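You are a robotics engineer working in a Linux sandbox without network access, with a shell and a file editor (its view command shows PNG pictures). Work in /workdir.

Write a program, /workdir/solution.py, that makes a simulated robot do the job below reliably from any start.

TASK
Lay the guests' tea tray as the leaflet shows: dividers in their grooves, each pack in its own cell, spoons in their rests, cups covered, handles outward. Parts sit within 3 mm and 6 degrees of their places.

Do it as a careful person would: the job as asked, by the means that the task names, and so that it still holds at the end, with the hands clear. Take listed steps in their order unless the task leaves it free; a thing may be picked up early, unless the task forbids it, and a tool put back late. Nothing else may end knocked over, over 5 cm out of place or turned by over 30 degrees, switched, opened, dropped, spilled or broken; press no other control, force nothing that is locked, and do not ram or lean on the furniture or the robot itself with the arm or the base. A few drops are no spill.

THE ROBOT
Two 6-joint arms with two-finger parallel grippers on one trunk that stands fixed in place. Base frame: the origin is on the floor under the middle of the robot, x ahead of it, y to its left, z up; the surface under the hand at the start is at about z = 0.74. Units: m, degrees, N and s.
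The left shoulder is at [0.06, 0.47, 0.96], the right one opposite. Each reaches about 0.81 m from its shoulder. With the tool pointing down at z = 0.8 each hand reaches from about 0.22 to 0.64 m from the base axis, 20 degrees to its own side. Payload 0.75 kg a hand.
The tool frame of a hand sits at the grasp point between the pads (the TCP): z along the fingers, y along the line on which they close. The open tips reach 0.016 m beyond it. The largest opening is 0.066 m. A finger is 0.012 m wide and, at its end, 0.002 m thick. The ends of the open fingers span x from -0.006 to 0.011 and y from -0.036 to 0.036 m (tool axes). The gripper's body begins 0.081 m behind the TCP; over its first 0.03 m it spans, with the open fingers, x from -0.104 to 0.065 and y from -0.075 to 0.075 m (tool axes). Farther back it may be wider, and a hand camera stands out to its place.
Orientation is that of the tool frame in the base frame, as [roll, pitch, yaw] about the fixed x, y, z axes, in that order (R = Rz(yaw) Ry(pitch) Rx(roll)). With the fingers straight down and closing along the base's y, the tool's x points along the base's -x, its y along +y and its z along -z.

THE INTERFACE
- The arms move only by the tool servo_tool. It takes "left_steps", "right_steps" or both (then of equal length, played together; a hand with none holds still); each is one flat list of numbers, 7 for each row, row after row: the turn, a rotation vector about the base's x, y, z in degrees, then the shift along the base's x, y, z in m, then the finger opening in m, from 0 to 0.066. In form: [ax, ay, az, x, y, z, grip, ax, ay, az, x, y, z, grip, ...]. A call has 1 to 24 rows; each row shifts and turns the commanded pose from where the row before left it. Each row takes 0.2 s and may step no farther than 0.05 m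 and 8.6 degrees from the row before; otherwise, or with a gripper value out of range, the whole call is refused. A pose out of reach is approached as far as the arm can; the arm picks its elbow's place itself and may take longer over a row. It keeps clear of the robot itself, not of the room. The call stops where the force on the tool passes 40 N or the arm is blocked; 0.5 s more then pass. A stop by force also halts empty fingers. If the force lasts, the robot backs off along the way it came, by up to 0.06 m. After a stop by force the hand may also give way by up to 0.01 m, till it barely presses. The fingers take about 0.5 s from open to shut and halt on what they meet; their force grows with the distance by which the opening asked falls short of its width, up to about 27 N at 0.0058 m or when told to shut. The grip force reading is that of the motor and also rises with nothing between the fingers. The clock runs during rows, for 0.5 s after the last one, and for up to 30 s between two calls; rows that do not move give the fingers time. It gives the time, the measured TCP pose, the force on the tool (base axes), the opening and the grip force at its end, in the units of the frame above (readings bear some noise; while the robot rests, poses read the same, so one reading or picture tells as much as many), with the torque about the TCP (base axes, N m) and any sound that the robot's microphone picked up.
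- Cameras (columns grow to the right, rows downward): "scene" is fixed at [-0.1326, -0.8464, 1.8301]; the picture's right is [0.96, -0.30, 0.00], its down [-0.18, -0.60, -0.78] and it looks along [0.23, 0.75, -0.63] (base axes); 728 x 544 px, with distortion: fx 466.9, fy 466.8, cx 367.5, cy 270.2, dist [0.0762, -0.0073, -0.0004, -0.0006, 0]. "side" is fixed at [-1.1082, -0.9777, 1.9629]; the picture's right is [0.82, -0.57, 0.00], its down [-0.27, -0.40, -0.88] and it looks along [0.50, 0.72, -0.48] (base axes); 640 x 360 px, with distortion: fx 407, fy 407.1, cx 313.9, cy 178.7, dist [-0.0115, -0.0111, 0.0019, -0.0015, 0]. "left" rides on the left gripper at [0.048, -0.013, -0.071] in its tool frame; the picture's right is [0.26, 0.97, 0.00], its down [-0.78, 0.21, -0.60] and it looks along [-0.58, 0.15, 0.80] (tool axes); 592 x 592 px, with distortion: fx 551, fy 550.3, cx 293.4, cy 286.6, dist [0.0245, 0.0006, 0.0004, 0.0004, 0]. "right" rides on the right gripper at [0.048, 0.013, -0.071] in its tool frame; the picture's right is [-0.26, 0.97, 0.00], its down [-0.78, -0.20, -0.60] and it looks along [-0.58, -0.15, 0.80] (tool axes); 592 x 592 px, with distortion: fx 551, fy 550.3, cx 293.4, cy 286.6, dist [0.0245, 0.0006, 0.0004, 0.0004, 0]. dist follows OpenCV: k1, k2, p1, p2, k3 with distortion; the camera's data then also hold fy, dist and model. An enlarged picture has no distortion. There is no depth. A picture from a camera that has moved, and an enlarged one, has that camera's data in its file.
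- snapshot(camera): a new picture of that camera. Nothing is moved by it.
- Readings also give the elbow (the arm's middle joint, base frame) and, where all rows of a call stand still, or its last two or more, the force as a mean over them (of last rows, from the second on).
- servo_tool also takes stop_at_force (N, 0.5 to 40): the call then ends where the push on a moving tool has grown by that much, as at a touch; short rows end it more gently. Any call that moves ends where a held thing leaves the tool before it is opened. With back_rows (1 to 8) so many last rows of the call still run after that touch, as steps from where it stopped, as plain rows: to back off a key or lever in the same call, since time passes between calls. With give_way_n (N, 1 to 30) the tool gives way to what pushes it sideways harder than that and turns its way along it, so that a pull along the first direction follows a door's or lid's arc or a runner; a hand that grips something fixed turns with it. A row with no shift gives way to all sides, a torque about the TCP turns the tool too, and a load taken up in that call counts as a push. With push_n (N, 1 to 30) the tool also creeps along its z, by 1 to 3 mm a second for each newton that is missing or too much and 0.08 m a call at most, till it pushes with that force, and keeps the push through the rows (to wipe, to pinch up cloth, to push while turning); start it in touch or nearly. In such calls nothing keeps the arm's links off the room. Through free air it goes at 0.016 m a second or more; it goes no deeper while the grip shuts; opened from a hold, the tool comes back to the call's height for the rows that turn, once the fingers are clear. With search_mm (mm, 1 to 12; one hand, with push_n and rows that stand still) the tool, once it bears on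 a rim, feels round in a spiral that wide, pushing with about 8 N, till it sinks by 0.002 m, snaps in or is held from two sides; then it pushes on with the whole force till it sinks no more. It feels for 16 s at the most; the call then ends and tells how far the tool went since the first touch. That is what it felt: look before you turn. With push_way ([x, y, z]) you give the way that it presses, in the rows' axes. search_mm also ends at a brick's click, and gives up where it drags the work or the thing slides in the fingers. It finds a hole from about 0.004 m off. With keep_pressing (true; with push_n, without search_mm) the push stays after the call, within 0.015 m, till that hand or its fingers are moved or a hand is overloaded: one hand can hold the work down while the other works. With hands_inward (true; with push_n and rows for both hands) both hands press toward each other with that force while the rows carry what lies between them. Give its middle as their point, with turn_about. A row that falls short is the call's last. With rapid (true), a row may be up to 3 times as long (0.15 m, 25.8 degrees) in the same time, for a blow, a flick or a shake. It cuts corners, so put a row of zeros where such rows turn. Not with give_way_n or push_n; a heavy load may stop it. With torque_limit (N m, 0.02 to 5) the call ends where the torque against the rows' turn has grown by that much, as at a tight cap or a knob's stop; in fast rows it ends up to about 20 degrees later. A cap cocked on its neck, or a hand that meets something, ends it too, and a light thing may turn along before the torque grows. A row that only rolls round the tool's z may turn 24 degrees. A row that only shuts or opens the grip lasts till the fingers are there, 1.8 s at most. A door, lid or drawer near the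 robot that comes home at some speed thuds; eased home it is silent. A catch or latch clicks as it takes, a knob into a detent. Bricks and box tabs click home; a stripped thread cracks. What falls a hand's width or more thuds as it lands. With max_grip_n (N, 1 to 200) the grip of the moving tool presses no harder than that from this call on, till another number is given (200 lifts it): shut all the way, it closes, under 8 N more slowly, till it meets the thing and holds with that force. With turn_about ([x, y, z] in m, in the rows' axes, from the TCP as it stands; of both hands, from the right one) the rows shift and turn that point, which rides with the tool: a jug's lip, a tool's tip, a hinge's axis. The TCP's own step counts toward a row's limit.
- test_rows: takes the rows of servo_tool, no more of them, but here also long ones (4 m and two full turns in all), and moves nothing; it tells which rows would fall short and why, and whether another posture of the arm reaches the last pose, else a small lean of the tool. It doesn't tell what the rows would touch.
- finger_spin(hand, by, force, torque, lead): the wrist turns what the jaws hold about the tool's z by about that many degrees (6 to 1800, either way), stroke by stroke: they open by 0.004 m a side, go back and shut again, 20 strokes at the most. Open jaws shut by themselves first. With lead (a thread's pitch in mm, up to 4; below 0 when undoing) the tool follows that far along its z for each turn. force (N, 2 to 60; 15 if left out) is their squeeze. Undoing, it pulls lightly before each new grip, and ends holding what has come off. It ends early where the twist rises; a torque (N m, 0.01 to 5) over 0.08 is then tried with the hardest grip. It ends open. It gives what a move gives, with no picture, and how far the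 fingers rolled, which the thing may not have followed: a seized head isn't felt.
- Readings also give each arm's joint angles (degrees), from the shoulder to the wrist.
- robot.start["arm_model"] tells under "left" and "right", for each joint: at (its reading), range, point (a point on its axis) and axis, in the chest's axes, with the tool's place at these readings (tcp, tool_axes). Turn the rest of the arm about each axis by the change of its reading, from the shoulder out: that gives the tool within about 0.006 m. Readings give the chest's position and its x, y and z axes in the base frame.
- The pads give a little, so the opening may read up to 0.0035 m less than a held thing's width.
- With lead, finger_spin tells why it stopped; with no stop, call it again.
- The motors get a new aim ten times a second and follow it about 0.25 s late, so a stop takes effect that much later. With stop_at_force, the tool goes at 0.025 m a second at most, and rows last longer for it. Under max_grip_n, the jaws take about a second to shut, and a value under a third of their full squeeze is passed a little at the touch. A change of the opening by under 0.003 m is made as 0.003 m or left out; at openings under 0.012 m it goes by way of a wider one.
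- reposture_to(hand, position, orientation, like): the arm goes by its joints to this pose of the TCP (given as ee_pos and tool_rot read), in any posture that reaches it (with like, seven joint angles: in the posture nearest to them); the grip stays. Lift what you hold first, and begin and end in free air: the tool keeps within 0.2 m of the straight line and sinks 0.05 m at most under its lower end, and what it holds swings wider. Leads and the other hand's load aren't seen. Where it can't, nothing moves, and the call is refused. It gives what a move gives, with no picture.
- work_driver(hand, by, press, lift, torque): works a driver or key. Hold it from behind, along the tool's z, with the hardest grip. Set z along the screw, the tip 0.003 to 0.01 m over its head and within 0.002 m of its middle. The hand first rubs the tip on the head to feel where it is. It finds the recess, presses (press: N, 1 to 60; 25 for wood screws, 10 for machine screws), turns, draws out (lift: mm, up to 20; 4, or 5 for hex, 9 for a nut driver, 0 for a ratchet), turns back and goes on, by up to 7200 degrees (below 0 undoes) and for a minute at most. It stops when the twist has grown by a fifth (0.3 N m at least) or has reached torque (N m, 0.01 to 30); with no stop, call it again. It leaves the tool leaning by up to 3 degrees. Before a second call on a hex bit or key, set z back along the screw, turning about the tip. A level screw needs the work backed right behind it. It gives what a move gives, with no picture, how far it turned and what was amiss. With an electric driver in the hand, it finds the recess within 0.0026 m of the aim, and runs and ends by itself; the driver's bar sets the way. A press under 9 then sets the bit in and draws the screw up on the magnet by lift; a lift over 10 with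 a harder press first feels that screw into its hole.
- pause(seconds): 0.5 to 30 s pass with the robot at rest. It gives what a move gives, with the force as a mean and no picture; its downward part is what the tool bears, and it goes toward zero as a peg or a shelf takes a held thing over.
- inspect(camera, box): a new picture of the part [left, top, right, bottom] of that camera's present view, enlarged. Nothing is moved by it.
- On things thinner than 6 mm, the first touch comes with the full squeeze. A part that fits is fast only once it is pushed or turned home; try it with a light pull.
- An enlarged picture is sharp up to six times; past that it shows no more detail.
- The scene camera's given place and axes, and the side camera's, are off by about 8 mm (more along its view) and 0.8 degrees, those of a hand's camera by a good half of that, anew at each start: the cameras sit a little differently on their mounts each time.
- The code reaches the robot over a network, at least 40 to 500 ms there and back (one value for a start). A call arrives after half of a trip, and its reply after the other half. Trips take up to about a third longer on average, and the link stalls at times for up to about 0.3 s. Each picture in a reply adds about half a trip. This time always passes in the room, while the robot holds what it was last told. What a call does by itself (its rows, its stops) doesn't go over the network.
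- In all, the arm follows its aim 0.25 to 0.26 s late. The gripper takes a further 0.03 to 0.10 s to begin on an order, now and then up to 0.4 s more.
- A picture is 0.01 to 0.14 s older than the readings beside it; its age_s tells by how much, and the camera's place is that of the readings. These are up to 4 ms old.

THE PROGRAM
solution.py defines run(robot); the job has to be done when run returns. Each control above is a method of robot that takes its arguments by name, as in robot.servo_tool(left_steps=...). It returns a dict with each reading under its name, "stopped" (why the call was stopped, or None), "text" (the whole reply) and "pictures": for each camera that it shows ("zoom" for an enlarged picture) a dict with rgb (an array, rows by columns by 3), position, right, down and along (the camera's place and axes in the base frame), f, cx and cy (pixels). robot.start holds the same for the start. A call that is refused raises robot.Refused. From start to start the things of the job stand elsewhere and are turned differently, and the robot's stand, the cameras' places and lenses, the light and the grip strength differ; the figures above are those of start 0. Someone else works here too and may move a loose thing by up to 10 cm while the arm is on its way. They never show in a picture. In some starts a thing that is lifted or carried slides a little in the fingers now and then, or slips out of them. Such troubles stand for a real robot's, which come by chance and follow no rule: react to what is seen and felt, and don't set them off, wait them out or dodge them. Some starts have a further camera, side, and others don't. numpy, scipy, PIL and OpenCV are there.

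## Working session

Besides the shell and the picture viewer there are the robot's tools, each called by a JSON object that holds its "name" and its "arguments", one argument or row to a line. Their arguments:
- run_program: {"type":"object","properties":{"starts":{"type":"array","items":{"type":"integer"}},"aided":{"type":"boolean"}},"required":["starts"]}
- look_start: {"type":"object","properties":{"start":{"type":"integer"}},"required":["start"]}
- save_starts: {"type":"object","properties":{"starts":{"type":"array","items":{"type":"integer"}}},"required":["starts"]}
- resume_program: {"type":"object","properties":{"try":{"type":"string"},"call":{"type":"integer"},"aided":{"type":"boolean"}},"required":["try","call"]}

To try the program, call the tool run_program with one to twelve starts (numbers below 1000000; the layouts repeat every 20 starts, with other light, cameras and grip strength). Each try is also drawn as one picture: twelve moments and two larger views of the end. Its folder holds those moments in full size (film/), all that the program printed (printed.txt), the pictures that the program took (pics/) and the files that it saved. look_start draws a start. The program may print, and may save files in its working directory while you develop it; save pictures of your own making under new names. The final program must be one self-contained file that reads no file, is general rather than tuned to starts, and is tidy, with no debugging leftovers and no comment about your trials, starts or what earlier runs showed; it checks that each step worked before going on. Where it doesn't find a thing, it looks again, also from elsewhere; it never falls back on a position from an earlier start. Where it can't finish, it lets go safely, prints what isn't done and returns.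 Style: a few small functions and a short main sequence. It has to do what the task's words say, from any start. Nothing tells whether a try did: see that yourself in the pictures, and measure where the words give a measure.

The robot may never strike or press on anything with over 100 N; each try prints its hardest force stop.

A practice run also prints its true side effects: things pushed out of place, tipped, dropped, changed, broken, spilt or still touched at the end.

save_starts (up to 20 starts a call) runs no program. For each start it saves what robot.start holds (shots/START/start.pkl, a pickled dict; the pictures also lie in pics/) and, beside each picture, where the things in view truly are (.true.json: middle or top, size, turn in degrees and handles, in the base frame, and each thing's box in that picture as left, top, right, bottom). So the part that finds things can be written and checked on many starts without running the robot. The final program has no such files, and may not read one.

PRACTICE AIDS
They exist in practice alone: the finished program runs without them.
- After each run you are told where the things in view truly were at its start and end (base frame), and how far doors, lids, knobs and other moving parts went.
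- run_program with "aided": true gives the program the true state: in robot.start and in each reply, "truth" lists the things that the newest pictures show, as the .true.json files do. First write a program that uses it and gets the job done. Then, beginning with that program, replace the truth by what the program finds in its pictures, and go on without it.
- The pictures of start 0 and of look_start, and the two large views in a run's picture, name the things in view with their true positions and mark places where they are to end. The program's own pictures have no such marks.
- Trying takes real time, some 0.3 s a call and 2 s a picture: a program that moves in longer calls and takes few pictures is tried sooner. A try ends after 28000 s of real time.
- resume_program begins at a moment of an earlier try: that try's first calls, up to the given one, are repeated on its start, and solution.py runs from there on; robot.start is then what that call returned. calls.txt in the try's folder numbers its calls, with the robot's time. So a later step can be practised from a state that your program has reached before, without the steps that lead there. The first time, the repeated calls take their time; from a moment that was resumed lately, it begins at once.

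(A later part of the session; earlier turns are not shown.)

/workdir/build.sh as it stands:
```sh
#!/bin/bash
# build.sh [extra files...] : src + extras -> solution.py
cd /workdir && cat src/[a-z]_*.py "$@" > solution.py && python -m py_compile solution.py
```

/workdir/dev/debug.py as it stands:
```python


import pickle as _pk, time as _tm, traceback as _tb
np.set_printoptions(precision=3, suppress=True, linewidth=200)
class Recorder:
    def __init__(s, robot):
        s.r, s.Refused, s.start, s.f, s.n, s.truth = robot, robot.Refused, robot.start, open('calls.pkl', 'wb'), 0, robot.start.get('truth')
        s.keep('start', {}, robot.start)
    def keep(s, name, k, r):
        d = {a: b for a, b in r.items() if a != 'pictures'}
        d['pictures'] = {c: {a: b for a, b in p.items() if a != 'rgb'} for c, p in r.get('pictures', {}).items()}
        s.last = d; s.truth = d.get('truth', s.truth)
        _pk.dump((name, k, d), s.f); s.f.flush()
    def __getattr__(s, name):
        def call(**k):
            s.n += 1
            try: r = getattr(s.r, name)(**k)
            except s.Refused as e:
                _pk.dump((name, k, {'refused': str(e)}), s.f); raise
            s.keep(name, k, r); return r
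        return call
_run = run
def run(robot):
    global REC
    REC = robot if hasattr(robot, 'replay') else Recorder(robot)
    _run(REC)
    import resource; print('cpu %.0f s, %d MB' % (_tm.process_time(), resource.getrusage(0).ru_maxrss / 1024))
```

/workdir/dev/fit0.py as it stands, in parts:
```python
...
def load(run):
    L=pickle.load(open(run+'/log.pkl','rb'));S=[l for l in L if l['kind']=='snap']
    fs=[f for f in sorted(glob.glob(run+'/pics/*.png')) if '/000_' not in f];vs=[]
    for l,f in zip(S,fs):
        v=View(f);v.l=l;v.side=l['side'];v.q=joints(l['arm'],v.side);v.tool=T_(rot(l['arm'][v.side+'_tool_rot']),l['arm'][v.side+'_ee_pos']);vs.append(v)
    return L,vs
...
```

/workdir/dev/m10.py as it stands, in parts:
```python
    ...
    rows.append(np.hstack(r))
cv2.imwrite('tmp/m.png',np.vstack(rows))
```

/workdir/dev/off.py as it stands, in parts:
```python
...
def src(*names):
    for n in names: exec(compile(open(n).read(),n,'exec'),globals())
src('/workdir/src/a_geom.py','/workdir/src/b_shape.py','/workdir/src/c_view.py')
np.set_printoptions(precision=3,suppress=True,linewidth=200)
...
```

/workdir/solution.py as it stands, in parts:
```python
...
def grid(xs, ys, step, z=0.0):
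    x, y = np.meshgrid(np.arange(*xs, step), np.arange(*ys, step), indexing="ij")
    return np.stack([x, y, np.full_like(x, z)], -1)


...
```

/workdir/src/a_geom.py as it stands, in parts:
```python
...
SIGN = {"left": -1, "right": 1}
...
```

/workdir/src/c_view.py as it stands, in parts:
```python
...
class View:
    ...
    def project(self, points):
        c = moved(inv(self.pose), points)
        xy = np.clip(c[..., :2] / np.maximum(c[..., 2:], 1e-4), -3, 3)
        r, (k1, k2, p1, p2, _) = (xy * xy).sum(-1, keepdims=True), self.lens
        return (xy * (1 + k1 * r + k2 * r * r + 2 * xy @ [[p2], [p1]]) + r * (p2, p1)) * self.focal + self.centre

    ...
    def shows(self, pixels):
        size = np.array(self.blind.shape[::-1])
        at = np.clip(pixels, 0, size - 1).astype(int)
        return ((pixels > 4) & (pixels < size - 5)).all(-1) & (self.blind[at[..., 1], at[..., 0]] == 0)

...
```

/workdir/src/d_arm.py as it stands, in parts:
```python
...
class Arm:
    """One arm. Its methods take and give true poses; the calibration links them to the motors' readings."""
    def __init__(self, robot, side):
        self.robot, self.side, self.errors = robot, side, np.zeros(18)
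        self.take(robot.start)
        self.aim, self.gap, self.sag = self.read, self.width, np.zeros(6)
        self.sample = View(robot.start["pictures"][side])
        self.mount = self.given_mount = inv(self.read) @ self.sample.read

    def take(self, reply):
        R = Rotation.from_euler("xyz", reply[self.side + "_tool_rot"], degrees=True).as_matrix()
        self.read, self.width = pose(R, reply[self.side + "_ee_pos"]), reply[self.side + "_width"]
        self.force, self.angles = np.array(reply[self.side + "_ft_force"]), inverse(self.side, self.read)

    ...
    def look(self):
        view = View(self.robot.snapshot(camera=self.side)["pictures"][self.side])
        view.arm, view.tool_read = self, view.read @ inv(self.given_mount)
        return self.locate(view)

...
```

{"name": "run_program", "arguments": {
  "starts": [0,1,2,3,4,5,7,10,11,13,15,18],
  "aided": true
}}

```text
start 0: the program ran to its end; ended at 54 s after 35 calls; force stops 0; side effects: none; picture: runs/013_start0/film.png
truly, at the start (base frame, m): tea tray middle [0.417, 0.083, 0.765], turned 92.0 degrees; divider middle [0.479, 0.482, 0.772], turned -93.0 degrees; divider middle [0.476, 0.407, 0.772], turned -93.0 degrees; divider middle [0.473, 0.332, 0.772], turned -93.0 degrees; green tea pack middle [0.58, 0.37, 0.781], turned -93.0 degrees; breakfast tea pack middle [0.585, 0.498, 0.781], turned -93.0 degrees; coffee pack middle [0.577, 0.306, 0.781], turned -93.0 degrees; sugar pack middle [0.582, 0.434, 0.781], turned -93.0 degrees; tea cup middle [0.596, -0.143, 0.782], turned -169.0 degrees; cup cover middle [0.454, -0.312, 0.762], turned -30.0 degrees; milk portion middle [0.364, 0.504, 0.762], turned 95.0 degrees; coffee spoon middle [0.371, -0.163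, 0.761], turned -88.0 degrees; tea cup middle [0.608, -0.309, 0.78], turned -131.0 degrees; cup cover middle [0.339, -0.356, 0.762], turned -2.0 degrees; milk portion middle [0.418, 0.504, 0.762], turned -87.0 degrees; coffee spoon middle [0.373, -0.218, 0.761], turned -88.0 degrees
truly, at the end (base frame, m): tea tray middle [0.417, 0.083, 0.765], turned 92.0 degrees; divider middle [0.479, 0.482, 0.772], turned -93.0 degrees; divider middle [0.476, 0.407, 0.772], turned -93.0 degrees; divider middle [0.473, 0.332, 0.772], turned -93.0 degrees; green tea pack middle [0.58, 0.37, 0.781], turned -93.0 degrees; breakfast tea pack middle [0.585, 0.498, 0.781], turned -93.0 degrees; coffee pack middle [0.577, 0.306, 0.781], turned -93.0 degrees; sugar pack middle [0.582, 0.434, 0.781], turned -93.0 degrees; tea cup middle [0.596, -0.143, 0.782], turned -169.0 degrees; cup cover middle [0.454, -0.312, 0.762], turned -30.0 degrees; milk portion middle [0.364, 0.504, 0.762], turned 95.0 degrees; coffee spoon middle [0.371, -0.163, 0.761], turned -88.0 degrees; tea cup middle [0.608, -0.309, 0.78], turned -131.0 degrees; cup cover middle [0.339, -0.356, 0.762], turned -2.0 degrees; milk portion middle [0.418, 0.504, 0.762], turned -87.0 degrees; coffee spoon middle [0.373, -0.218, 0.761], turned -88.0 degrees
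cpu 2 s, 141 MB

start 1: the program ran to its end; ended at 59 s after 35 calls; force stops 0; side effects: none; picture: runs/013_start1/film.png
truly, at the start (base frame, m): tea tray middle [0.414, 0.092, 0.765], turned -90.0 degrees; divider middle [0.458, 0.477, 0.772], turned -90.0 degrees; divider middle [0.458, 0.402, 0.772], turned -90.0 degrees; divider middle [0.458, 0.327, 0.772], turned -90.0 degrees; green tea pack middle [0.563, 0.37, 0.781], turned -90.0 degrees; breakfast tea pack middle [0.556, 0.452, 0.781], turned -166.0 degrees; coffee pack middle [0.651, 0.257, 0.756], turned -101.0 degrees; sugar pack middle [0.665, 0.416, 0.756], turned 161.0 degrees; tea cup middle [0.616, -0.168, 0.781], turned 19.0 degrees; cup cover middle [0.457, -0.308, 0.762], turned -115.0 degrees; milk portion middle [0.391, 0.483, 0.762], turned -4.0 degrees; coffee spoon middle [0.386, -0.147, 0.761], turned -91.0 degrees; tea cup middle [0.568, -0.288, 0.781], turned -91.0 degrees; cup cover middle [0.347, -0.308, 0.762], turned -115.0 degrees; milk portion middle [0.277, 0.387, 0.756], turned 83.0 degrees; coffee spoon middle [0.385, -0.202, 0.761], turned -91.0 degrees
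truly, at the end (base frame, m): tea tray middle [0.414, 0.092, 0.765], turned -90.0 degrees; divider middle [0.458, 0.477, 0.772], turned -90.0 degrees; divider middle [0.458, 0.402, 0.772], turned -90.0 degrees; divider middle [0.458, 0.327, 0.772], turned -90.0 degrees; green tea pack middle [0.563, 0.37, 0.781], turned -90.0 degrees; breakfast tea pack middle [0.556, 0.452, 0.781], turned -166.0 degrees; coffee pack middle [0.651, 0.257, 0.756], turned -101.0 degrees; sugar pack middle [0.665, 0.416, 0.756], turned 161.0 degrees; tea cup middle [0.616, -0.168, 0.781], turned 19.0 degrees; cup cover middle [0.457, -0.308, 0.762], turned -115.0 degrees; milk portion middle [0.391, 0.483, 0.762], turned -4.0 degrees; coffee spoon middle [0.386, -0.147, 0.761], turned -91.0 degrees; tea cup middle [0.568, -0.288, 0.781], turned -91.0 degrees; cup cover middle [0.347, -0.308, 0.762], turned -115.0 degrees; milk portion middle [0.277, 0.387, 0.756], turned 83.0 degrees; coffee spoon middle [0.385, -0.202, 0.761], turned -91.0 degrees
cpu 2 s, 141 MB

start 2: the program ran to its end; ended at 58 s after 35 calls; force stops 0; side effects: none; picture: runs/013_start2/film.png
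truly, at the start (base frame, m): tea tray middle [0.47, 0.125, 0.765], turned -97.0 degrees; divider middle [0.459, 0.53, 0.772], turned -90.0 degrees; divider middle [0.459, 0.455, 0.772], turned -90.0 degrees; divider middle [0.459, 0.38, 0.772], turned -90.0 degrees; green tea pack middle [0.564, 0.423, 0.781], turned -90.0 degrees; breakfast tea pack middle [0.564, 0.551, 0.781], turned -90.0 degrees; coffee pack middle [0.594, 0.367, 0.781], turned -59.0 degrees; sugar pack middle [0.564, 0.487, 0.781], turned -90.0 degrees; tea cup middle [0.569, -0.124, 0.781], turned -90.0 degrees; cup cover middle [0.508, -0.265, 0.762], turned -94.0 degrees; milk portion middle [0.318, 0.393, 0.762], turned -128.0 degrees; coffee spoon middle [0.384, -0.105, 0.761], turned -90.0 degrees; tea cup middle [0.615, -0.307, 0.781], turned 163.0 degrees; cup cover middle [0.328, -0.274, 0.762], turned -76.0 degrees; milk portion middle [0.338, 0.605, 0.756], turned 178.0 degrees; coffee spoon middle [0.384, -0.16, 0.761], turned -90.0 degrees
truly, at the end (base frame, m): tea tray middle [0.47, 0.125, 0.765], turned -97.0 degrees; divider middle [0.459, 0.53, 0.772], turned -90.0 degrees; divider middle [0.459, 0.455, 0.772], turned -90.0 degrees; divider middle [0.459, 0.38, 0.772], turned -90.0 degrees; green tea pack middle [0.564, 0.423, 0.781], turned -90.0 degrees; breakfast tea pack middle [0.564, 0.551, 0.781], turned -90.0 degrees; coffee pack middle [0.594, 0.367, 0.781], turned -59.0 degrees; sugar pack middle [0.564, 0.487, 0.781], turned -90.0 degrees; tea cup middle [0.569, -0.124, 0.781], turned -90.0 degrees; cup cover middle [0.508, -0.265, 0.762], turned -94.0 degrees; milk portion middle [0.318, 0.393, 0.762], turned -128.0 degrees; coffee spoon middle [0.384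, -0.105, 0.761], turned -90.0 degrees; tea cup middle [0.615, -0.307, 0.781], turned 163.0 degrees; cup cover middle [0.328, -0.274, 0.762], turned -76.0 degrees; milk portion middle [0.338, 0.605, 0.756], turned 178.0 degrees; coffee spoon middle [0.384, -0.16, 0.761], turned -90.0 degrees
cpu 2 s, 141 MB

start 3: the program ran to its end; ended at 63 s after 35 calls; force stops 0; side effects: none; picture: runs/013_start3/film.png
truly, at the start (base frame, m): tea tray middle [0.488, 0.031, 0.765], turned 178.0 degrees; divider middle [0.458, 0.488, 0.772], turned -92.0 degrees; divider middle [0.455, 0.413, 0.772], turned -92.0 degrees; divider middle [0.452, 0.338, 0.772], turned -92.0 degrees; green tea pack middle [0.559, 0.378, 0.781], turned -92.0 degrees; breakfast tea pack middle [0.563, 0.506, 0.781], turned -92.0 degrees; coffee pack middle [0.572, 0.311, 0.781], turned 42.0 degrees; sugar pack middle [0.6, 0.44, 0.781], turned 36.0 degrees; tea cup middle [0.596, -0.164, 0.781], turned 28.0 degrees; cup cover middle [0.455, -0.305, 0.762], turned -90.0 degrees; milk portion middle [0.433, 0.262, 0.756], turned 173.0 degrees; coffee spoon middle [0.366, -0.145, 0.761], turned -90.0 degrees; tea cup middle [0.566, -0.302, 0.781], turned 49.0 degrees; cup cover middle [0.364, -0.286, 0.762], turned -24.0 degrees; milk portion middle [0.316, 0.36, 0.762], turned -59.0 degrees; coffee spoon middle [0.366, -0.2, 0.761], turned -90.0 degrees
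truly, at the end (base frame, m): tea tray middle [0.488, 0.031, 0.765], turned 178.0 degrees; divider middle [0.458, 0.488, 0.772], turned -92.0 degrees; divider middle [0.455, 0.413, 0.772], turned -92.0 degrees; divider middle [0.452, 0.338, 0.772], turned -92.0 degrees; green tea pack middle [0.559, 0.378, 0.781], turned -92.0 degrees; breakfast tea pack middle [0.563, 0.506, 0.781], turned -92.0 degrees; coffee pack middle [0.572, 0.311, 0.781], turned 42.0 degrees; sugar pack middle [0.6, 0.44, 0.781], turned 36.0 degrees; tea cup middle [0.596, -0.164, 0.781], turned 28.0 degrees; cup cover middle [0.455, -0.305, 0.762], turned -90.0 degrees; milk portion middle [0.433, 0.262, 0.756], turned 173.0 degrees; coffee spoon middle [0.366, -0.145, 0.761], turned -90.0 degrees; tea cup middle [0.566, -0.302, 0.781], turned 49.0 degrees; cup cover middle [0.364, -0.286, 0.762], turned -24.0 degrees; milk portion middle [0.316, 0.36, 0.762], turned -59.0 degrees; coffee spoon middle [0.366, -0.2, 0.761], turned -90.0 degrees
cpu 2 s, 141 MB

start 4: the program ran to its end; ended at 72 s after 35 calls; force stops 0; side effects: none; picture: runs/013_start4/film.png
truly, at the start (base frame, m): tea tray middle [0.58, 0.136, 0.765], turned -86.0 degrees; divider middle [0.508, 0.536, 0.772], turned -90.0 degrees; divider middle [0.508, 0.461, 0.772], turned -90.0 degrees; divider middle [0.508, 0.386, 0.772], turned -90.0 degrees; green tea pack middle [0.669, 0.433, 0.779], turned -48.0 degrees; breakfast tea pack middle [0.675, 0.577, 0.778], turned 129.0 degrees; coffee pack middle [0.613, 0.365, 0.781], turned -90.0 degrees; sugar pack middle [0.613, 0.493, 0.781], turned -90.0 degrees; tea cup middle [0.639, -0.15, 0.781], turned -141.0 degrees; cup cover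 middle [0.522, -0.288, 0.762], turned -89.0 degrees; milk portion middle [0.572, 0.425, 0.762], turned -106.0 degrees; coffee spoon middle [0.406, -0.126, 0.761], turned -84.0 degrees; tea cup middle [0.621, -0.302, 0.781], turned 69.0 degrees; cup cover middle [0.377, -0.299, 0.762], turned 173.0 degrees; milk portion middle [0.38, 0.577, 0.762], turned -44.0 degrees; coffee spoon middle [0.412, -0.181, 0.761], turned -84.0 degrees
truly, at the end (base frame, m): tea tray middle [0.58, 0.136, 0.765], turned -86.0 degrees; divider middle [0.508, 0.536, 0.772], turned -90.0 degrees; divider middle [0.508, 0.461, 0.772], turned -90.0 degrees; divider middle [0.508, 0.386, 0.772], turned -90.0 degrees; green tea pack middle [0.669, 0.433, 0.779], turned -48.0 degrees; breakfast tea pack middle [0.675, 0.577, 0.778], turned 129.0 degrees; coffee pack middle [0.613, 0.365, 0.781], turned -90.0 degrees; sugar pack middle [0.613, 0.493, 0.781], turned -90.0 degrees; tea cup middle [0.639, -0.15, 0.781], turned -141.0 degrees; cup cover middle [0.522, -0.288, 0.762], turned -89.0 degrees; milk portion middle [0.572, 0.425, 0.762], turned -106.0 degrees; coffee spoon middle [0.406, -0.126, 0.761], turned -84.0 degrees; tea cup middle [0.621, -0.302, 0.781], turned 69.0 degrees; cup cover middle [0.377, -0.299, 0.762], turned 173.0 degrees; milk portion middle [0.38, 0.577, 0.762], turned -44.0 degrees; coffee spoon middle [0.412, -0.181, 0.761], turned -84.0 degrees
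cpu 2 s, 141 MB

start 5: the program ran to its end; ended at 68 s after 35 calls; force stops 0; side effects: none; picture: runs/013_start5/film.png
truly, at the start (base frame, m): tea tray middle [0.52, 0.106, 0.765], turned -10.0 degrees; divider middle [0.513, 0.479, 0.772], turned -93.0 degrees; divider middle [0.51, 0.405, 0.772], turned -93.0 degrees; divider middle [0.506, 0.33, 0.772], turned -93.0 degrees; green tea pack middle [0.613, 0.368, 0.781], turned -93.0 degrees; breakfast tea pack middle [0.619, 0.496, 0.781], turned -93.0 degrees; coffee pack middle [0.61, 0.304, 0.781], turned -93.0 degrees; sugar pack middle [0.616, 0.432, 0.781], turned -93.0 degrees; tea cup middle [0.647, -0.115, 0.78], turned -52.0 degrees; cup cover middle [0.481, -0.297, 0.762], turned -13.0 degrees; milk portion middle [0.33, 0.443, 0.756], turned 128.0 degrees; coffee spoon middle [0.427, -0.142, 0.761], turned -93.0 degrees; tea cup middle [0.612, -0.352, 0.781], turned -62.0 degrees; cup cover middle [0.378, -0.355, 0.761], turned 76.0 degrees; milk portion middle [0.364, 0.359, 0.762], turned -152.0 degrees; coffee spoon middle [0.424, -0.197, 0.761], turned -93.0 degrees
truly, at the end (base frame, m): tea tray middle [0.52, 0.106, 0.765], turned -10.0 degrees; divider middle [0.513, 0.479, 0.772], turned -93.0 degrees; divider middle [0.51, 0.405, 0.772], turned -93.0 degrees; divider middle [0.506, 0.33, 0.772], turned -93.0 degrees; green tea pack middle [0.613, 0.368, 0.781], turned -93.0 degrees; breakfast tea pack middle [0.619, 0.496, 0.781], turned -93.0 degrees; coffee pack middle [0.61, 0.304, 0.781], turned -93.0 degrees; sugar pack middle [0.616, 0.432, 0.781], turned -93.0 degrees; tea cup middle [0.647, -0.115, 0.78], turned -52.0 degrees; cup cover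 middle [0.481, -0.297, 0.762], turned -13.0 degrees; milk portion middle [0.33, 0.443, 0.756], turned 128.0 degrees; coffee spoon middle [0.427, -0.142, 0.761], turned -93.0 degrees; tea cup middle [0.612, -0.352, 0.781], turned -62.0 degrees; cup cover middle [0.378, -0.355, 0.761], turned 76.0 degrees; milk portion middle [0.364, 0.359, 0.762], turned -152.0 degrees; coffee spoon middle [0.424, -0.197, 0.761], turned -93.0 degrees
cpu 2 s, 141 MB

start 7: the program ran to its end; ended at 62 s after 35 calls; force stops 0; side effects: none; picture: runs/013_start7/film.png
truly, at the start (base frame, m): tea tray middle [0.466, -0.016, 0.765], turned -176.0 degrees; divider middle [0.495, 0.387, 0.772], turned -92.0 degrees; divider middle [0.492, 0.312, 0.772], turned -92.0 degrees; divider middle [0.49, 0.237, 0.772], turned -92.0 degrees; green tea pack middle [0.596, 0.276, 0.781], turned -92.0 degrees; breakfast tea pack middle [0.594, 0.407, 0.781], turned 173.0 degrees; coffee pack middle [0.593, 0.201, 0.781], turned -137.0 degrees; sugar pack middle [0.599, 0.34, 0.781], turned -92.0 degrees; tea cup middle [0.616, -0.279, 0.781], turned 42.0 degrees; cup cover middle [0.485, -0.42, 0.762], turned -90.0 degrees; milk portion middle [0.404, 0.397, 0.762], turned -177.0 degrees; coffee spoon middle [0.394, -0.26, 0.761], turned -90.0 degrees; tea cup middle [0.585, -0.421, 0.781], turned -103.0 degrees; cup cover middle [0.354, -0.462, 0.762], turned -137.0 degrees; milk portion middle [0.377, 0.206, 0.762], turned 100.0 degrees; coffee spoon middle [0.394, -0.315, 0.761], turned -90.0 degrees
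truly, at the end (base frame, m): tea tray middle [0.466, -0.016, 0.765], turned -176.0 degrees; divider middle [0.495, 0.387, 0.772], turned -92.0 degrees; divider middle [0.492, 0.312, 0.772], turned -92.0 degrees; divider middle [0.49, 0.237, 0.772], turned -92.0 degrees; green tea pack middle [0.596, 0.276, 0.781], turned -92.0 degrees; breakfast tea pack middle [0.594, 0.407, 0.781], turned 173.0 degrees; coffee pack middle [0.593, 0.201, 0.781], turned -137.0 degrees; sugar pack middle [0.599, 0.34, 0.781], turned -92.0 degrees; tea cup middle [0.616, -0.279, 0.781], turned 42.0 degrees; cup cover middle [0.485, -0.42, 0.762], turned -90.0 degrees; milk portion middle [0.404, 0.397, 0.762], turned -177.0 degrees; coffee spoon middle [0.394, -0.26, 0.761], turned -90.0 degrees; tea cup middle [0.585, -0.421, 0.781], turned -103.0 degrees; cup cover middle [0.354, -0.462, 0.762], turned -137.0 degrees; milk portion middle [0.377, 0.206, 0.762], turned 100.0 degrees; coffee spoon middle [0.394, -0.315, 0.761], turned -90.0 degrees
cpu 2 s, 141 MB

start 10: the program crashed; ended at 1 s after 1 calls; force stops 0; side effects: none; picture: runs/013_start10/film.png
truly, at the start (base frame, m): tea tray middle [0.479, -0.02, 0.765], turned -90.0 degrees; divider middle [0.453, 0.382, 0.772], turned -87.0 degrees; divider middle [0.458, 0.307, 0.772], turned -87.0 degrees; divider middle [0.462, 0.232, 0.772], turned -87.0 degrees; green tea pack middle [0.658, 0.273, 0.756], turned 166.0 degrees; breakfast tea pack middle [0.557, 0.409, 0.781], turned -87.0 degrees; coffee pack middle [0.572, 0.199, 0.781], turned -75.0 degrees; sugar pack middle [0.56, 0.345, 0.781], turned -87.0 degrees; tea cup middle [0.624, -0.253, 0.778], turned 84.0 degrees; cup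 cover middle [0.452, -0.382, 0.762], turned -6.0 degrees; milk portion middle [0.315, 0.311, 0.762], turned -64.0 degrees; coffee spoon middle [0.384, -0.255, 0.761], turned -90.0 degrees; tea cup middle [0.562, -0.394, 0.781], turned -25.0 degrees; cup cover middle [0.324, -0.454, 0.762], turned 175.0 degrees; milk portion middle [0.378, 0.291, 0.762], turned 95.0 degrees; coffee spoon middle [0.384, -0.31, 0.761], turned -90.0 degrees
truly, at the end (base frame, m): tea tray middle [0.479, -0.02, 0.765], turned -90.0 degrees; divider middle [0.453, 0.382, 0.772], turned -87.0 degrees; divider middle [0.458, 0.307, 0.772], turned -87.0 degrees; divider middle [0.462, 0.232, 0.772], turned -87.0 degrees; green tea pack middle [0.658, 0.273, 0.756], turned 166.0 degrees; breakfast tea pack middle [0.557, 0.409, 0.781], turned -87.0 degrees; coffee pack middle [0.572, 0.199, 0.781], turned -75.0 degrees; sugar pack middle [0.56, 0.345, 0.781], turned -87.0 degrees; tea cup middle [0.624, -0.253, 0.778], turned 84.0 degrees; cup cover middle [0.452, -0.382, 0.762], turned -6.0 degrees; milk portion middle [0.315, 0.311, 0.762], turned -64.0 degrees; coffee spoon middle [0.384, -0.255, 0.761], turned -90.0 degrees; tea cup middle [0.562, -0.394, 0.781], turned -25.0 degrees; cup cover middle [0.324, -0.454, 0.762], turned 175.0 degrees; milk portion middle [0.378, 0.291, 0.762], turned 95.0 degrees; coffee spoon middle [0.384, -0.31, 0.761], turned -90.0 degrees
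Traceback (most recent call last):
  File "solution.py", line 514, in run
    _run(REC)
    ~~~~^^^^^
  File "solution.py", line 481, in run
    arms['right'].follow([park['right']])
    ~~~~~~~~~~~~~~~~~~~~^^^^^^^^^^^^^^^^^
  File "solution.py", line 434, in follow
    self.send(poses, **options)
    ~~~~~~~~~^^^^^^^^^^^^^^^^^^
  File "solution.py", line 420, in send
    reply = self.robot.servo_tool(**{self.side + "_steps": [float(v) for v in rows]}, **options)
Refused: 0.0661 is not a number from 0 to 0.066

start 11: the program ran to its end; ended at 70 s after 35 calls; force stops 0; side effects: none; picture: runs/013_start11/film.png
truly, at the start (base frame, m): tea tray middle [0.516, -0.023, 0.765], turned -89.0 degrees; divider middle [0.509, 0.38, 0.772], turned -90.0 degrees; divider middle [0.509, 0.305, 0.772], turned -90.0 degrees; divider middle [0.509, 0.23, 0.772], turned -90.0 degrees; green tea pack middle [0.614, 0.273, 0.781], turned -90.0 degrees; breakfast tea pack middle [0.648, 0.441, 0.778], turned -3.0 degrees; coffee pack middle [0.642, 0.203, 0.781], turned -109.0 degrees; sugar pack middle [0.614, 0.337, 0.781], turned -90.0 degrees; tea cup middle [0.674, -0.262, 0.779], turned -139.0 degrees; cup cover middle [0.538, -0.417, 0.762], turned -86.0 degrees; milk portion middle [0.346, 0.342, 0.758], turned -179.0 degrees; coffee spoon middle [0.438, -0.263, 0.761], turned -86.0 degrees; tea cup middle [0.62, -0.441, 0.781], turned 95.0 degrees; cup cover middle [0.453, -0.45, 0.762], turned -87.0 degrees; milk portion middle [0.415, 0.336, 0.762], turned -127.0 degrees; coffee spoon middle [0.441, -0.318, 0.761], turned -86.0 degrees
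truly, at the end (base frame, m): tea tray middle [0.516, -0.023, 0.765], turned -89.0 degrees; divider middle [0.509, 0.38, 0.772], turned -90.0 degrees; divider middle [0.509, 0.305, 0.772], turned -90.0 degrees; divider middle [0.509, 0.23, 0.772], turned -90.0 degrees; green tea pack middle [0.614, 0.273, 0.781], turned -90.0 degrees; breakfast tea pack middle [0.648, 0.441, 0.778], turned -3.0 degrees; coffee pack middle [0.642, 0.203, 0.781], turned -109.0 degrees; sugar pack middle [0.614, 0.337, 0.781], turned -90.0 degrees; tea cup middle [0.674, -0.262, 0.779], turned -139.0 degrees; cup cover middle [0.538, -0.417, 0.762], turned -86.0 degrees; milk portion middle [0.346, 0.342, 0.758], turned -179.0 degrees; coffee spoon middle [0.438, -0.263, 0.761], turned -86.0 degrees; tea cup middle [0.62, -0.441, 0.781], turned 95.0 degrees; cup cover middle [0.453, -0.45, 0.762], turned -87.0 degrees; milk portion middle [0.415, 0.336, 0.762], turned -127.0 degrees; coffee spoon middle [0.441, -0.318, 0.761], turned -86.0 degrees
cpu 2 s, 141 MB

start 13: the program ran to its end; ended at 61 s after 36 calls; force stops 0; side effects: none; picture: runs/013_start13/film.png
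truly, at the start (base frame, m): tea tray middle [0.481, 0.082, 0.765], turned -87.0 degrees; divider middle [0.459, 0.48, 0.772], turned -90.0 degrees; divider middle [0.459, 0.405, 0.772], turned -90.0 degrees; divider middle [0.459, 0.33, 0.772], turned -90.0 degrees; green tea pack middle [0.598, 0.378, 0.781], turned -70.0 degrees; breakfast tea pack middle [0.664, 0.49, 0.756], turned 178.0 degrees; coffee pack middle [0.564, 0.309, 0.781], turned -90.0 degrees; sugar pack middle [0.556, 0.461, 0.781], turned -171.0 degrees; tea cup middle [0.604, -0.229, 0.781], turned -132.0 degrees; cup cover middle [0.44, -0.313, 0.762], turned 60.0 degrees; milk portion middle [0.296, 0.309, 0.758], turned 87.0 degrees; coffee spoon middle [0.402, -0.156, 0.761], turned -92.0 degrees; tea cup middle [0.623, -0.327, 0.781], turned 0.0 degrees; cup cover middle [0.336, -0.371, 0.761], turned -53.0 degrees; milk portion middle [0.345, 0.403, 0.762], turned -35.0 degrees; coffee spoon middle [0.4, -0.211, 0.761], turned -92.0 degrees
truly, at the end (base frame, m): tea tray middle [0.481, 0.082, 0.765], turned -87.0 degrees; divider middle [0.459, 0.48, 0.772], turned -90.0 degrees; divider middle [0.459, 0.405, 0.772], turned -90.0 degrees; divider middle [0.459, 0.33, 0.772], turned -90.0 degrees; breakfast tea pack middle [0.664, 0.49, 0.756], turned 178.0 degrees; coffee pack middle [0.564, 0.309, 0.781], turned -90.0 degrees; sugar pack middle [0.556, 0.461, 0.781], turned -171.0 degrees; tea cup middle [0.604, -0.229, 0.781], turned -132.0 degrees; cup cover middle [0.44, -0.313, 0.762], turned 60.0 degrees; milk portion middle [0.296, 0.309, 0.758], turned 87.0 degrees; coffee spoon middle [0.402, -0.156, 0.761], turned -92.0 degrees; tea cup middle [0.623, -0.327, 0.781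], turned 0.0 degrees; cup cover middle [0.336, -0.371, 0.761], turned -53.0 degrees; milk portion middle [0.345, 0.403, 0.762], turned -35.0 degrees; coffee spoon middle [0.4, -0.211, 0.761], turned -92.0 degrees; sealed water bottle middle [0.504, -0.168, 0.819], turned 77.0 degrees
cpu 2 s, 141 MB

start 15: the program ran to its end; ended at 58 s after 35 calls; force stops 0; side effects: none; picture: runs/013_start15/film.png
truly, at the start (base frame, m): tea tray middle [0.481, 0.082, 0.765], turned -97.0 degrees; divider middle [0.459, 0.48, 0.772], turned -90.0 degrees; divider middle [0.459, 0.405, 0.772], turned -90.0 degrees; divider middle [0.459, 0.33, 0.772], turned -90.0 degrees; green tea pack middle [0.564, 0.373, 0.781], turned -90.0 degrees; breakfast tea pack middle [0.62, 0.522, 0.779], turned -45.0 degrees; coffee pack middle [0.564, 0.309, 0.781], turned -90.0 degrees; sugar pack middle [0.575, 0.443, 0.781], turned 56.0 degrees; tea cup middle [0.591, -0.25, 0.781], turned 33.0 degrees; cup cover middle [0.466, -0.309, 0.762], turned 0.0 degrees; milk portion middle [0.354, 0.484, 0.762], turned -136.0 degrees; coffee spoon middle [0.382, -0.159, 0.761], turned -95.0 degrees; tea cup middle [0.611, -0.366, 0.777], turned 33.0 degrees; cup cover middle [0.375, -0.336, 0.762], turned 0.0 degrees; milk portion middle [0.296, 0.382, 0.758], turned -3.0 degrees; coffee spoon middle [0.378, -0.214, 0.761], turned -95.0 degrees
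truly, at the end (base frame, m): tea tray middle [0.481, 0.082, 0.765], turned -97.0 degrees; divider middle [0.459, 0.48, 0.772], turned -90.0 degrees; divider middle [0.459, 0.405, 0.772], turned -90.0 degrees; divider middle [0.459, 0.33, 0.772], turned -90.0 degrees; green tea pack middle [0.564, 0.373, 0.781], turned -90.0 degrees; breakfast tea pack middle [0.62, 0.522, 0.779], turned -45.0 degrees; coffee pack middle [0.564, 0.309, 0.781], turned -90.0 degrees; sugar pack middle [0.575, 0.443, 0.781], turned 56.0 degrees; tea cup middle [0.591, -0.25, 0.781], turned 33.0 degrees; cup cover middle [0.466, -0.309, 0.762], turned 0.0 degrees; milk portion middle [0.354, 0.484, 0.762], turned -136.0 degrees; coffee spoon middle [0.382, -0.159, 0.761], turned -95.0 degrees; tea cup middle [0.611, -0.366, 0.777], turned 33.0 degrees; cup cover middle [0.375, -0.336, 0.762], turned 0.0 degrees; milk portion middle [0.296, 0.382, 0.758], turned -3.0 degrees; coffee spoon middle [0.378, -0.214, 0.761], turned -95.0 degrees
cpu 2 s, 141 MB

start 18: the program ran to its end; ended at 59 s after 35 calls; force stops 0; side effects: none; picture: runs/013_start18/film.png
truly, at the start (base frame, m): tea tray middle [0.457, 0.02, 0.765], turned -86.0 degrees; divider middle [0.459, 0.43, 0.772], turned -90.0 degrees; divider middle [0.459, 0.355, 0.772], turned -90.0 degrees; divider middle [0.459, 0.28, 0.772], turned -90.0 degrees; green tea pack middle [0.564, 0.323, 0.781], turned -90.0 degrees; breakfast tea pack middle [0.619, 0.519, 0.756], turned 52.0 degrees; coffee pack middle [0.582, 0.25, 0.781], turned 171.0 degrees; sugar pack middle [0.59, 0.415, 0.781], turned -66.0 degrees; tea cup middle [0.569, -0.224, 0.781], turned -90.0 degrees; cup cover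 middle [0.474, -0.365, 0.762], turned -90.0 degrees; milk portion middle [0.31, 0.444, 0.762], turned -22.0 degrees; coffee spoon middle [0.384, -0.205, 0.761], turned -90.0 degrees; tea cup middle [0.59, -0.357, 0.781], turned -162.0 degrees; cup cover middle [0.37, -0.422, 0.761], turned 79.0 degrees; milk portion middle [0.277, 0.249, 0.756], turned -49.0 degrees; coffee spoon middle [0.384, -0.26, 0.761], turned -90.0 degrees
truly, at the end (base frame, m): tea tray middle [0.457, 0.02, 0.765], turned -86.0 degrees; divider middle [0.459, 0.43, 0.772], turned -90.0 degrees; divider middle [0.459, 0.355, 0.772], turned -90.0 degrees; divider middle [0.459, 0.28, 0.772], turned -90.0 degrees; green tea pack middle [0.564, 0.323, 0.781], turned -90.0 degrees; breakfast tea pack middle [0.619, 0.519, 0.756], turned 52.0 degrees; coffee pack middle [0.582, 0.25, 0.781], turned 171.0 degrees; sugar pack middle [0.59, 0.415, 0.781], turned -66.0 degrees; tea cup middle [0.569, -0.224, 0.781], turned -90.0 degrees; cup cover middle [0.474, -0.365, 0.762], turned -90.0 degrees; milk portion middle [0.31, 0.444, 0.762], turned -22.0 degrees; coffee spoon middle [0.384, -0.205, 0.761], turned -90.0 degrees; tea cup middle [0.59, -0.357, 0.781], turned -162.0 degrees; cup cover middle [0.37, -0.422, 0.761], turned 79.0 degrees; milk portion middle [0.277, 0.249, 0.756], turned -49.0 degrees; coffee spoon middle [0.384, -0.26, 0.761], turned -90.0 degrees
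cpu 2 s, 141 MB
```

```bash
cd /workdir && ls runs | tail -12 | tr '\n' ' '
```

```text
013_start0 013_start1 013_start10 013_start11 013_start13 013_start15 013_start18 013_start2 013_start3 013_start4 013_start5 013_start7 
```

```bash
cd /workdir && sed -i 's/self.aim, self.gap, self.sag = self.read, self.width, np.zeros(6)/self.aim, self.gap, self.sag = self.read, OPEN, np.zeros(6)/' src/d_arm.py
python - <<'E'
s=open('/workdir/dev/off.py').read()
s=s.replace("src('/workdir/src/a_geom.py','/workdir/src/b_shape.py','/workdir/src/c_view.py')","src(*sorted(glob.glob('/workdir/src/[a-z]_*.py')))")
s+='''
def calls(run):
    out=[]
    with open(run+'/calls.pkl','rb') as f:
        while True:
            try: out.append(pickle.load(f))
            except EOFError: return out
def with_pics(run,i,r):
    r=dict(r);r['pictures']={c:dict(p,rgb=cv2.imread(f'{run}/pics/{i:03d}_{c}.png')[...,::-1]) for c,p in r.get('pictures',{}).items()};return r
class Snaps:
    """feeds the recorded snapshots of a run"""
    def __init__(s,run): s.run,s.C=run,calls(run);s.start=with_pics(run,0,s.C[0][2]);s.truth=s.start.get('truth')
    def views(s,arms,last=None):
        out=[]
        for i,(name,k,r) in enumerate(s.C[:last]):
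            if 'left_ee_pos' in r:
                for a in arms.values(): a.take(r)
            if name=='snapshot' and k['camera'] in arms:
                s.snapshot=lambda camera:with_pics(s.run,i,r);v=arms[k['camera']].look();v.name=f'{i}{k["camera"][0]}';out.append(v)
        return out
    def truths(s):
        seen={}
        for _,_,r in s.C:
            for t in r.get('truth',[]): seen[t['name'],tuple(np.round(t['centre'],3))]=t
        return list(seen.values())
def dataset(run):
    S=Snaps(run);arms={s:Arm(S,s) for s in SIGN};return S,arms,S.views(arms)
'''
open('/workdir/dev/off.py','w').write(s)
E
rm -f tmp/m.png; cat > dev/v1.py <<'E'
import off;from off import *
ims=[]
for run in sorted(glob.glob('runs/013_*')):
    if run.endswith('t10'): continue
    S,arms,vs=dataset(run);P=grid((.2,.8),(-.58,.72),.0021,.75)[::-1,::-1];st=[]
    for v in vs:
        u=v.project(P);im=cv2.remap(v.rgb,u.astype(np.float32),None,cv2.INTER_LINEAR).astype(np.float32);im[~v.shows(u)]=np.nan;st.append(im)
    im=np.nan_to_num(np.nanmedian(st,0)).astype(np.uint8)[...,::-1].copy();cv2.putText(im,run[14:],(3,18),0,.6,(0,255,255),2);ims.append(im)
ims.append(ims[0]*0)
cv2.imwrite('tmp/m.png',np.vstack([np.hstack(ims[i:i+3]) for i in range(0,12,3)]))
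E
python dev/v1.py 2>&1 | grep -v -i warn | tail
```

```text
              ~~~~~~~^^^^^
  File "/workdir/dev/off.py", line 59, in dataset
    S=Snaps(run);arms={s:Arm(S,s) for s in SIGN};return S,arms,S.views(arms)
  File "/workdir/dev/off.py", line 44, in __init__
    def __init__(s,run): s.run,s.C=run,calls(run);s.start=with_pics(run,0,s.C[0][2]);s.truth=s.start.get('truth')
                                       ~~~~~^^^^^
  File "/workdir/dev/off.py", line 36, in calls
    with open(run+'/calls.pkl','rb') as f:
         ~~~~^^^^^^^^^^^^^^^^^^^^^^^
FileNotFoundError: [Errno 2] No such file or directory: 'runs/013_start0/calls.pkl'
```

View /workdir/tmp/m.png

```text
The path /workdir/tmp/m.png does not exist. Please provide a valid path.
```

```bash
cd /workdir; ls; ls runs | tail -20; ls runs/013_start0 | head -20; ls runs/013_start0/pics | head -50
```

```text
__pycache__
build.sh
dev
pics
runs
shots
solution.py
src
start0
tmp
008_start6
009_start6
010_start1
010_start3
010_start4
010_start9
011_start6
012_start6
013_start0
013_start1
013_start10
013_start11
013_start13
013_start15
013_start18
013_start2
013_start3
013_start4
013_start5
013_start7
calls.txt
film
film.png
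pics
printed.txt
solution.py
000_left.json
000_left.png
000_right.json
000_right.png
000_scene.json
000_scene.png
000_side.json
000_side.png
003_left.json
003_left.png
006_left.json
006_left.png
008_left.json
008_left.png
011_left.json
011_left.png
013_left.json
013_left.png
016_left.json
016_left.png
018_left.json
018_left.png
021_left.json
021_left.png
025_right.json
025_right.png
027_right.json
027_right.png
029_right.json
029_right.png
032_right.json
032_right.png
034_right.json
034_right.png
037_right.json
037_right.png
039_right.json
039_right.png
042_right.json
042_right.png
```

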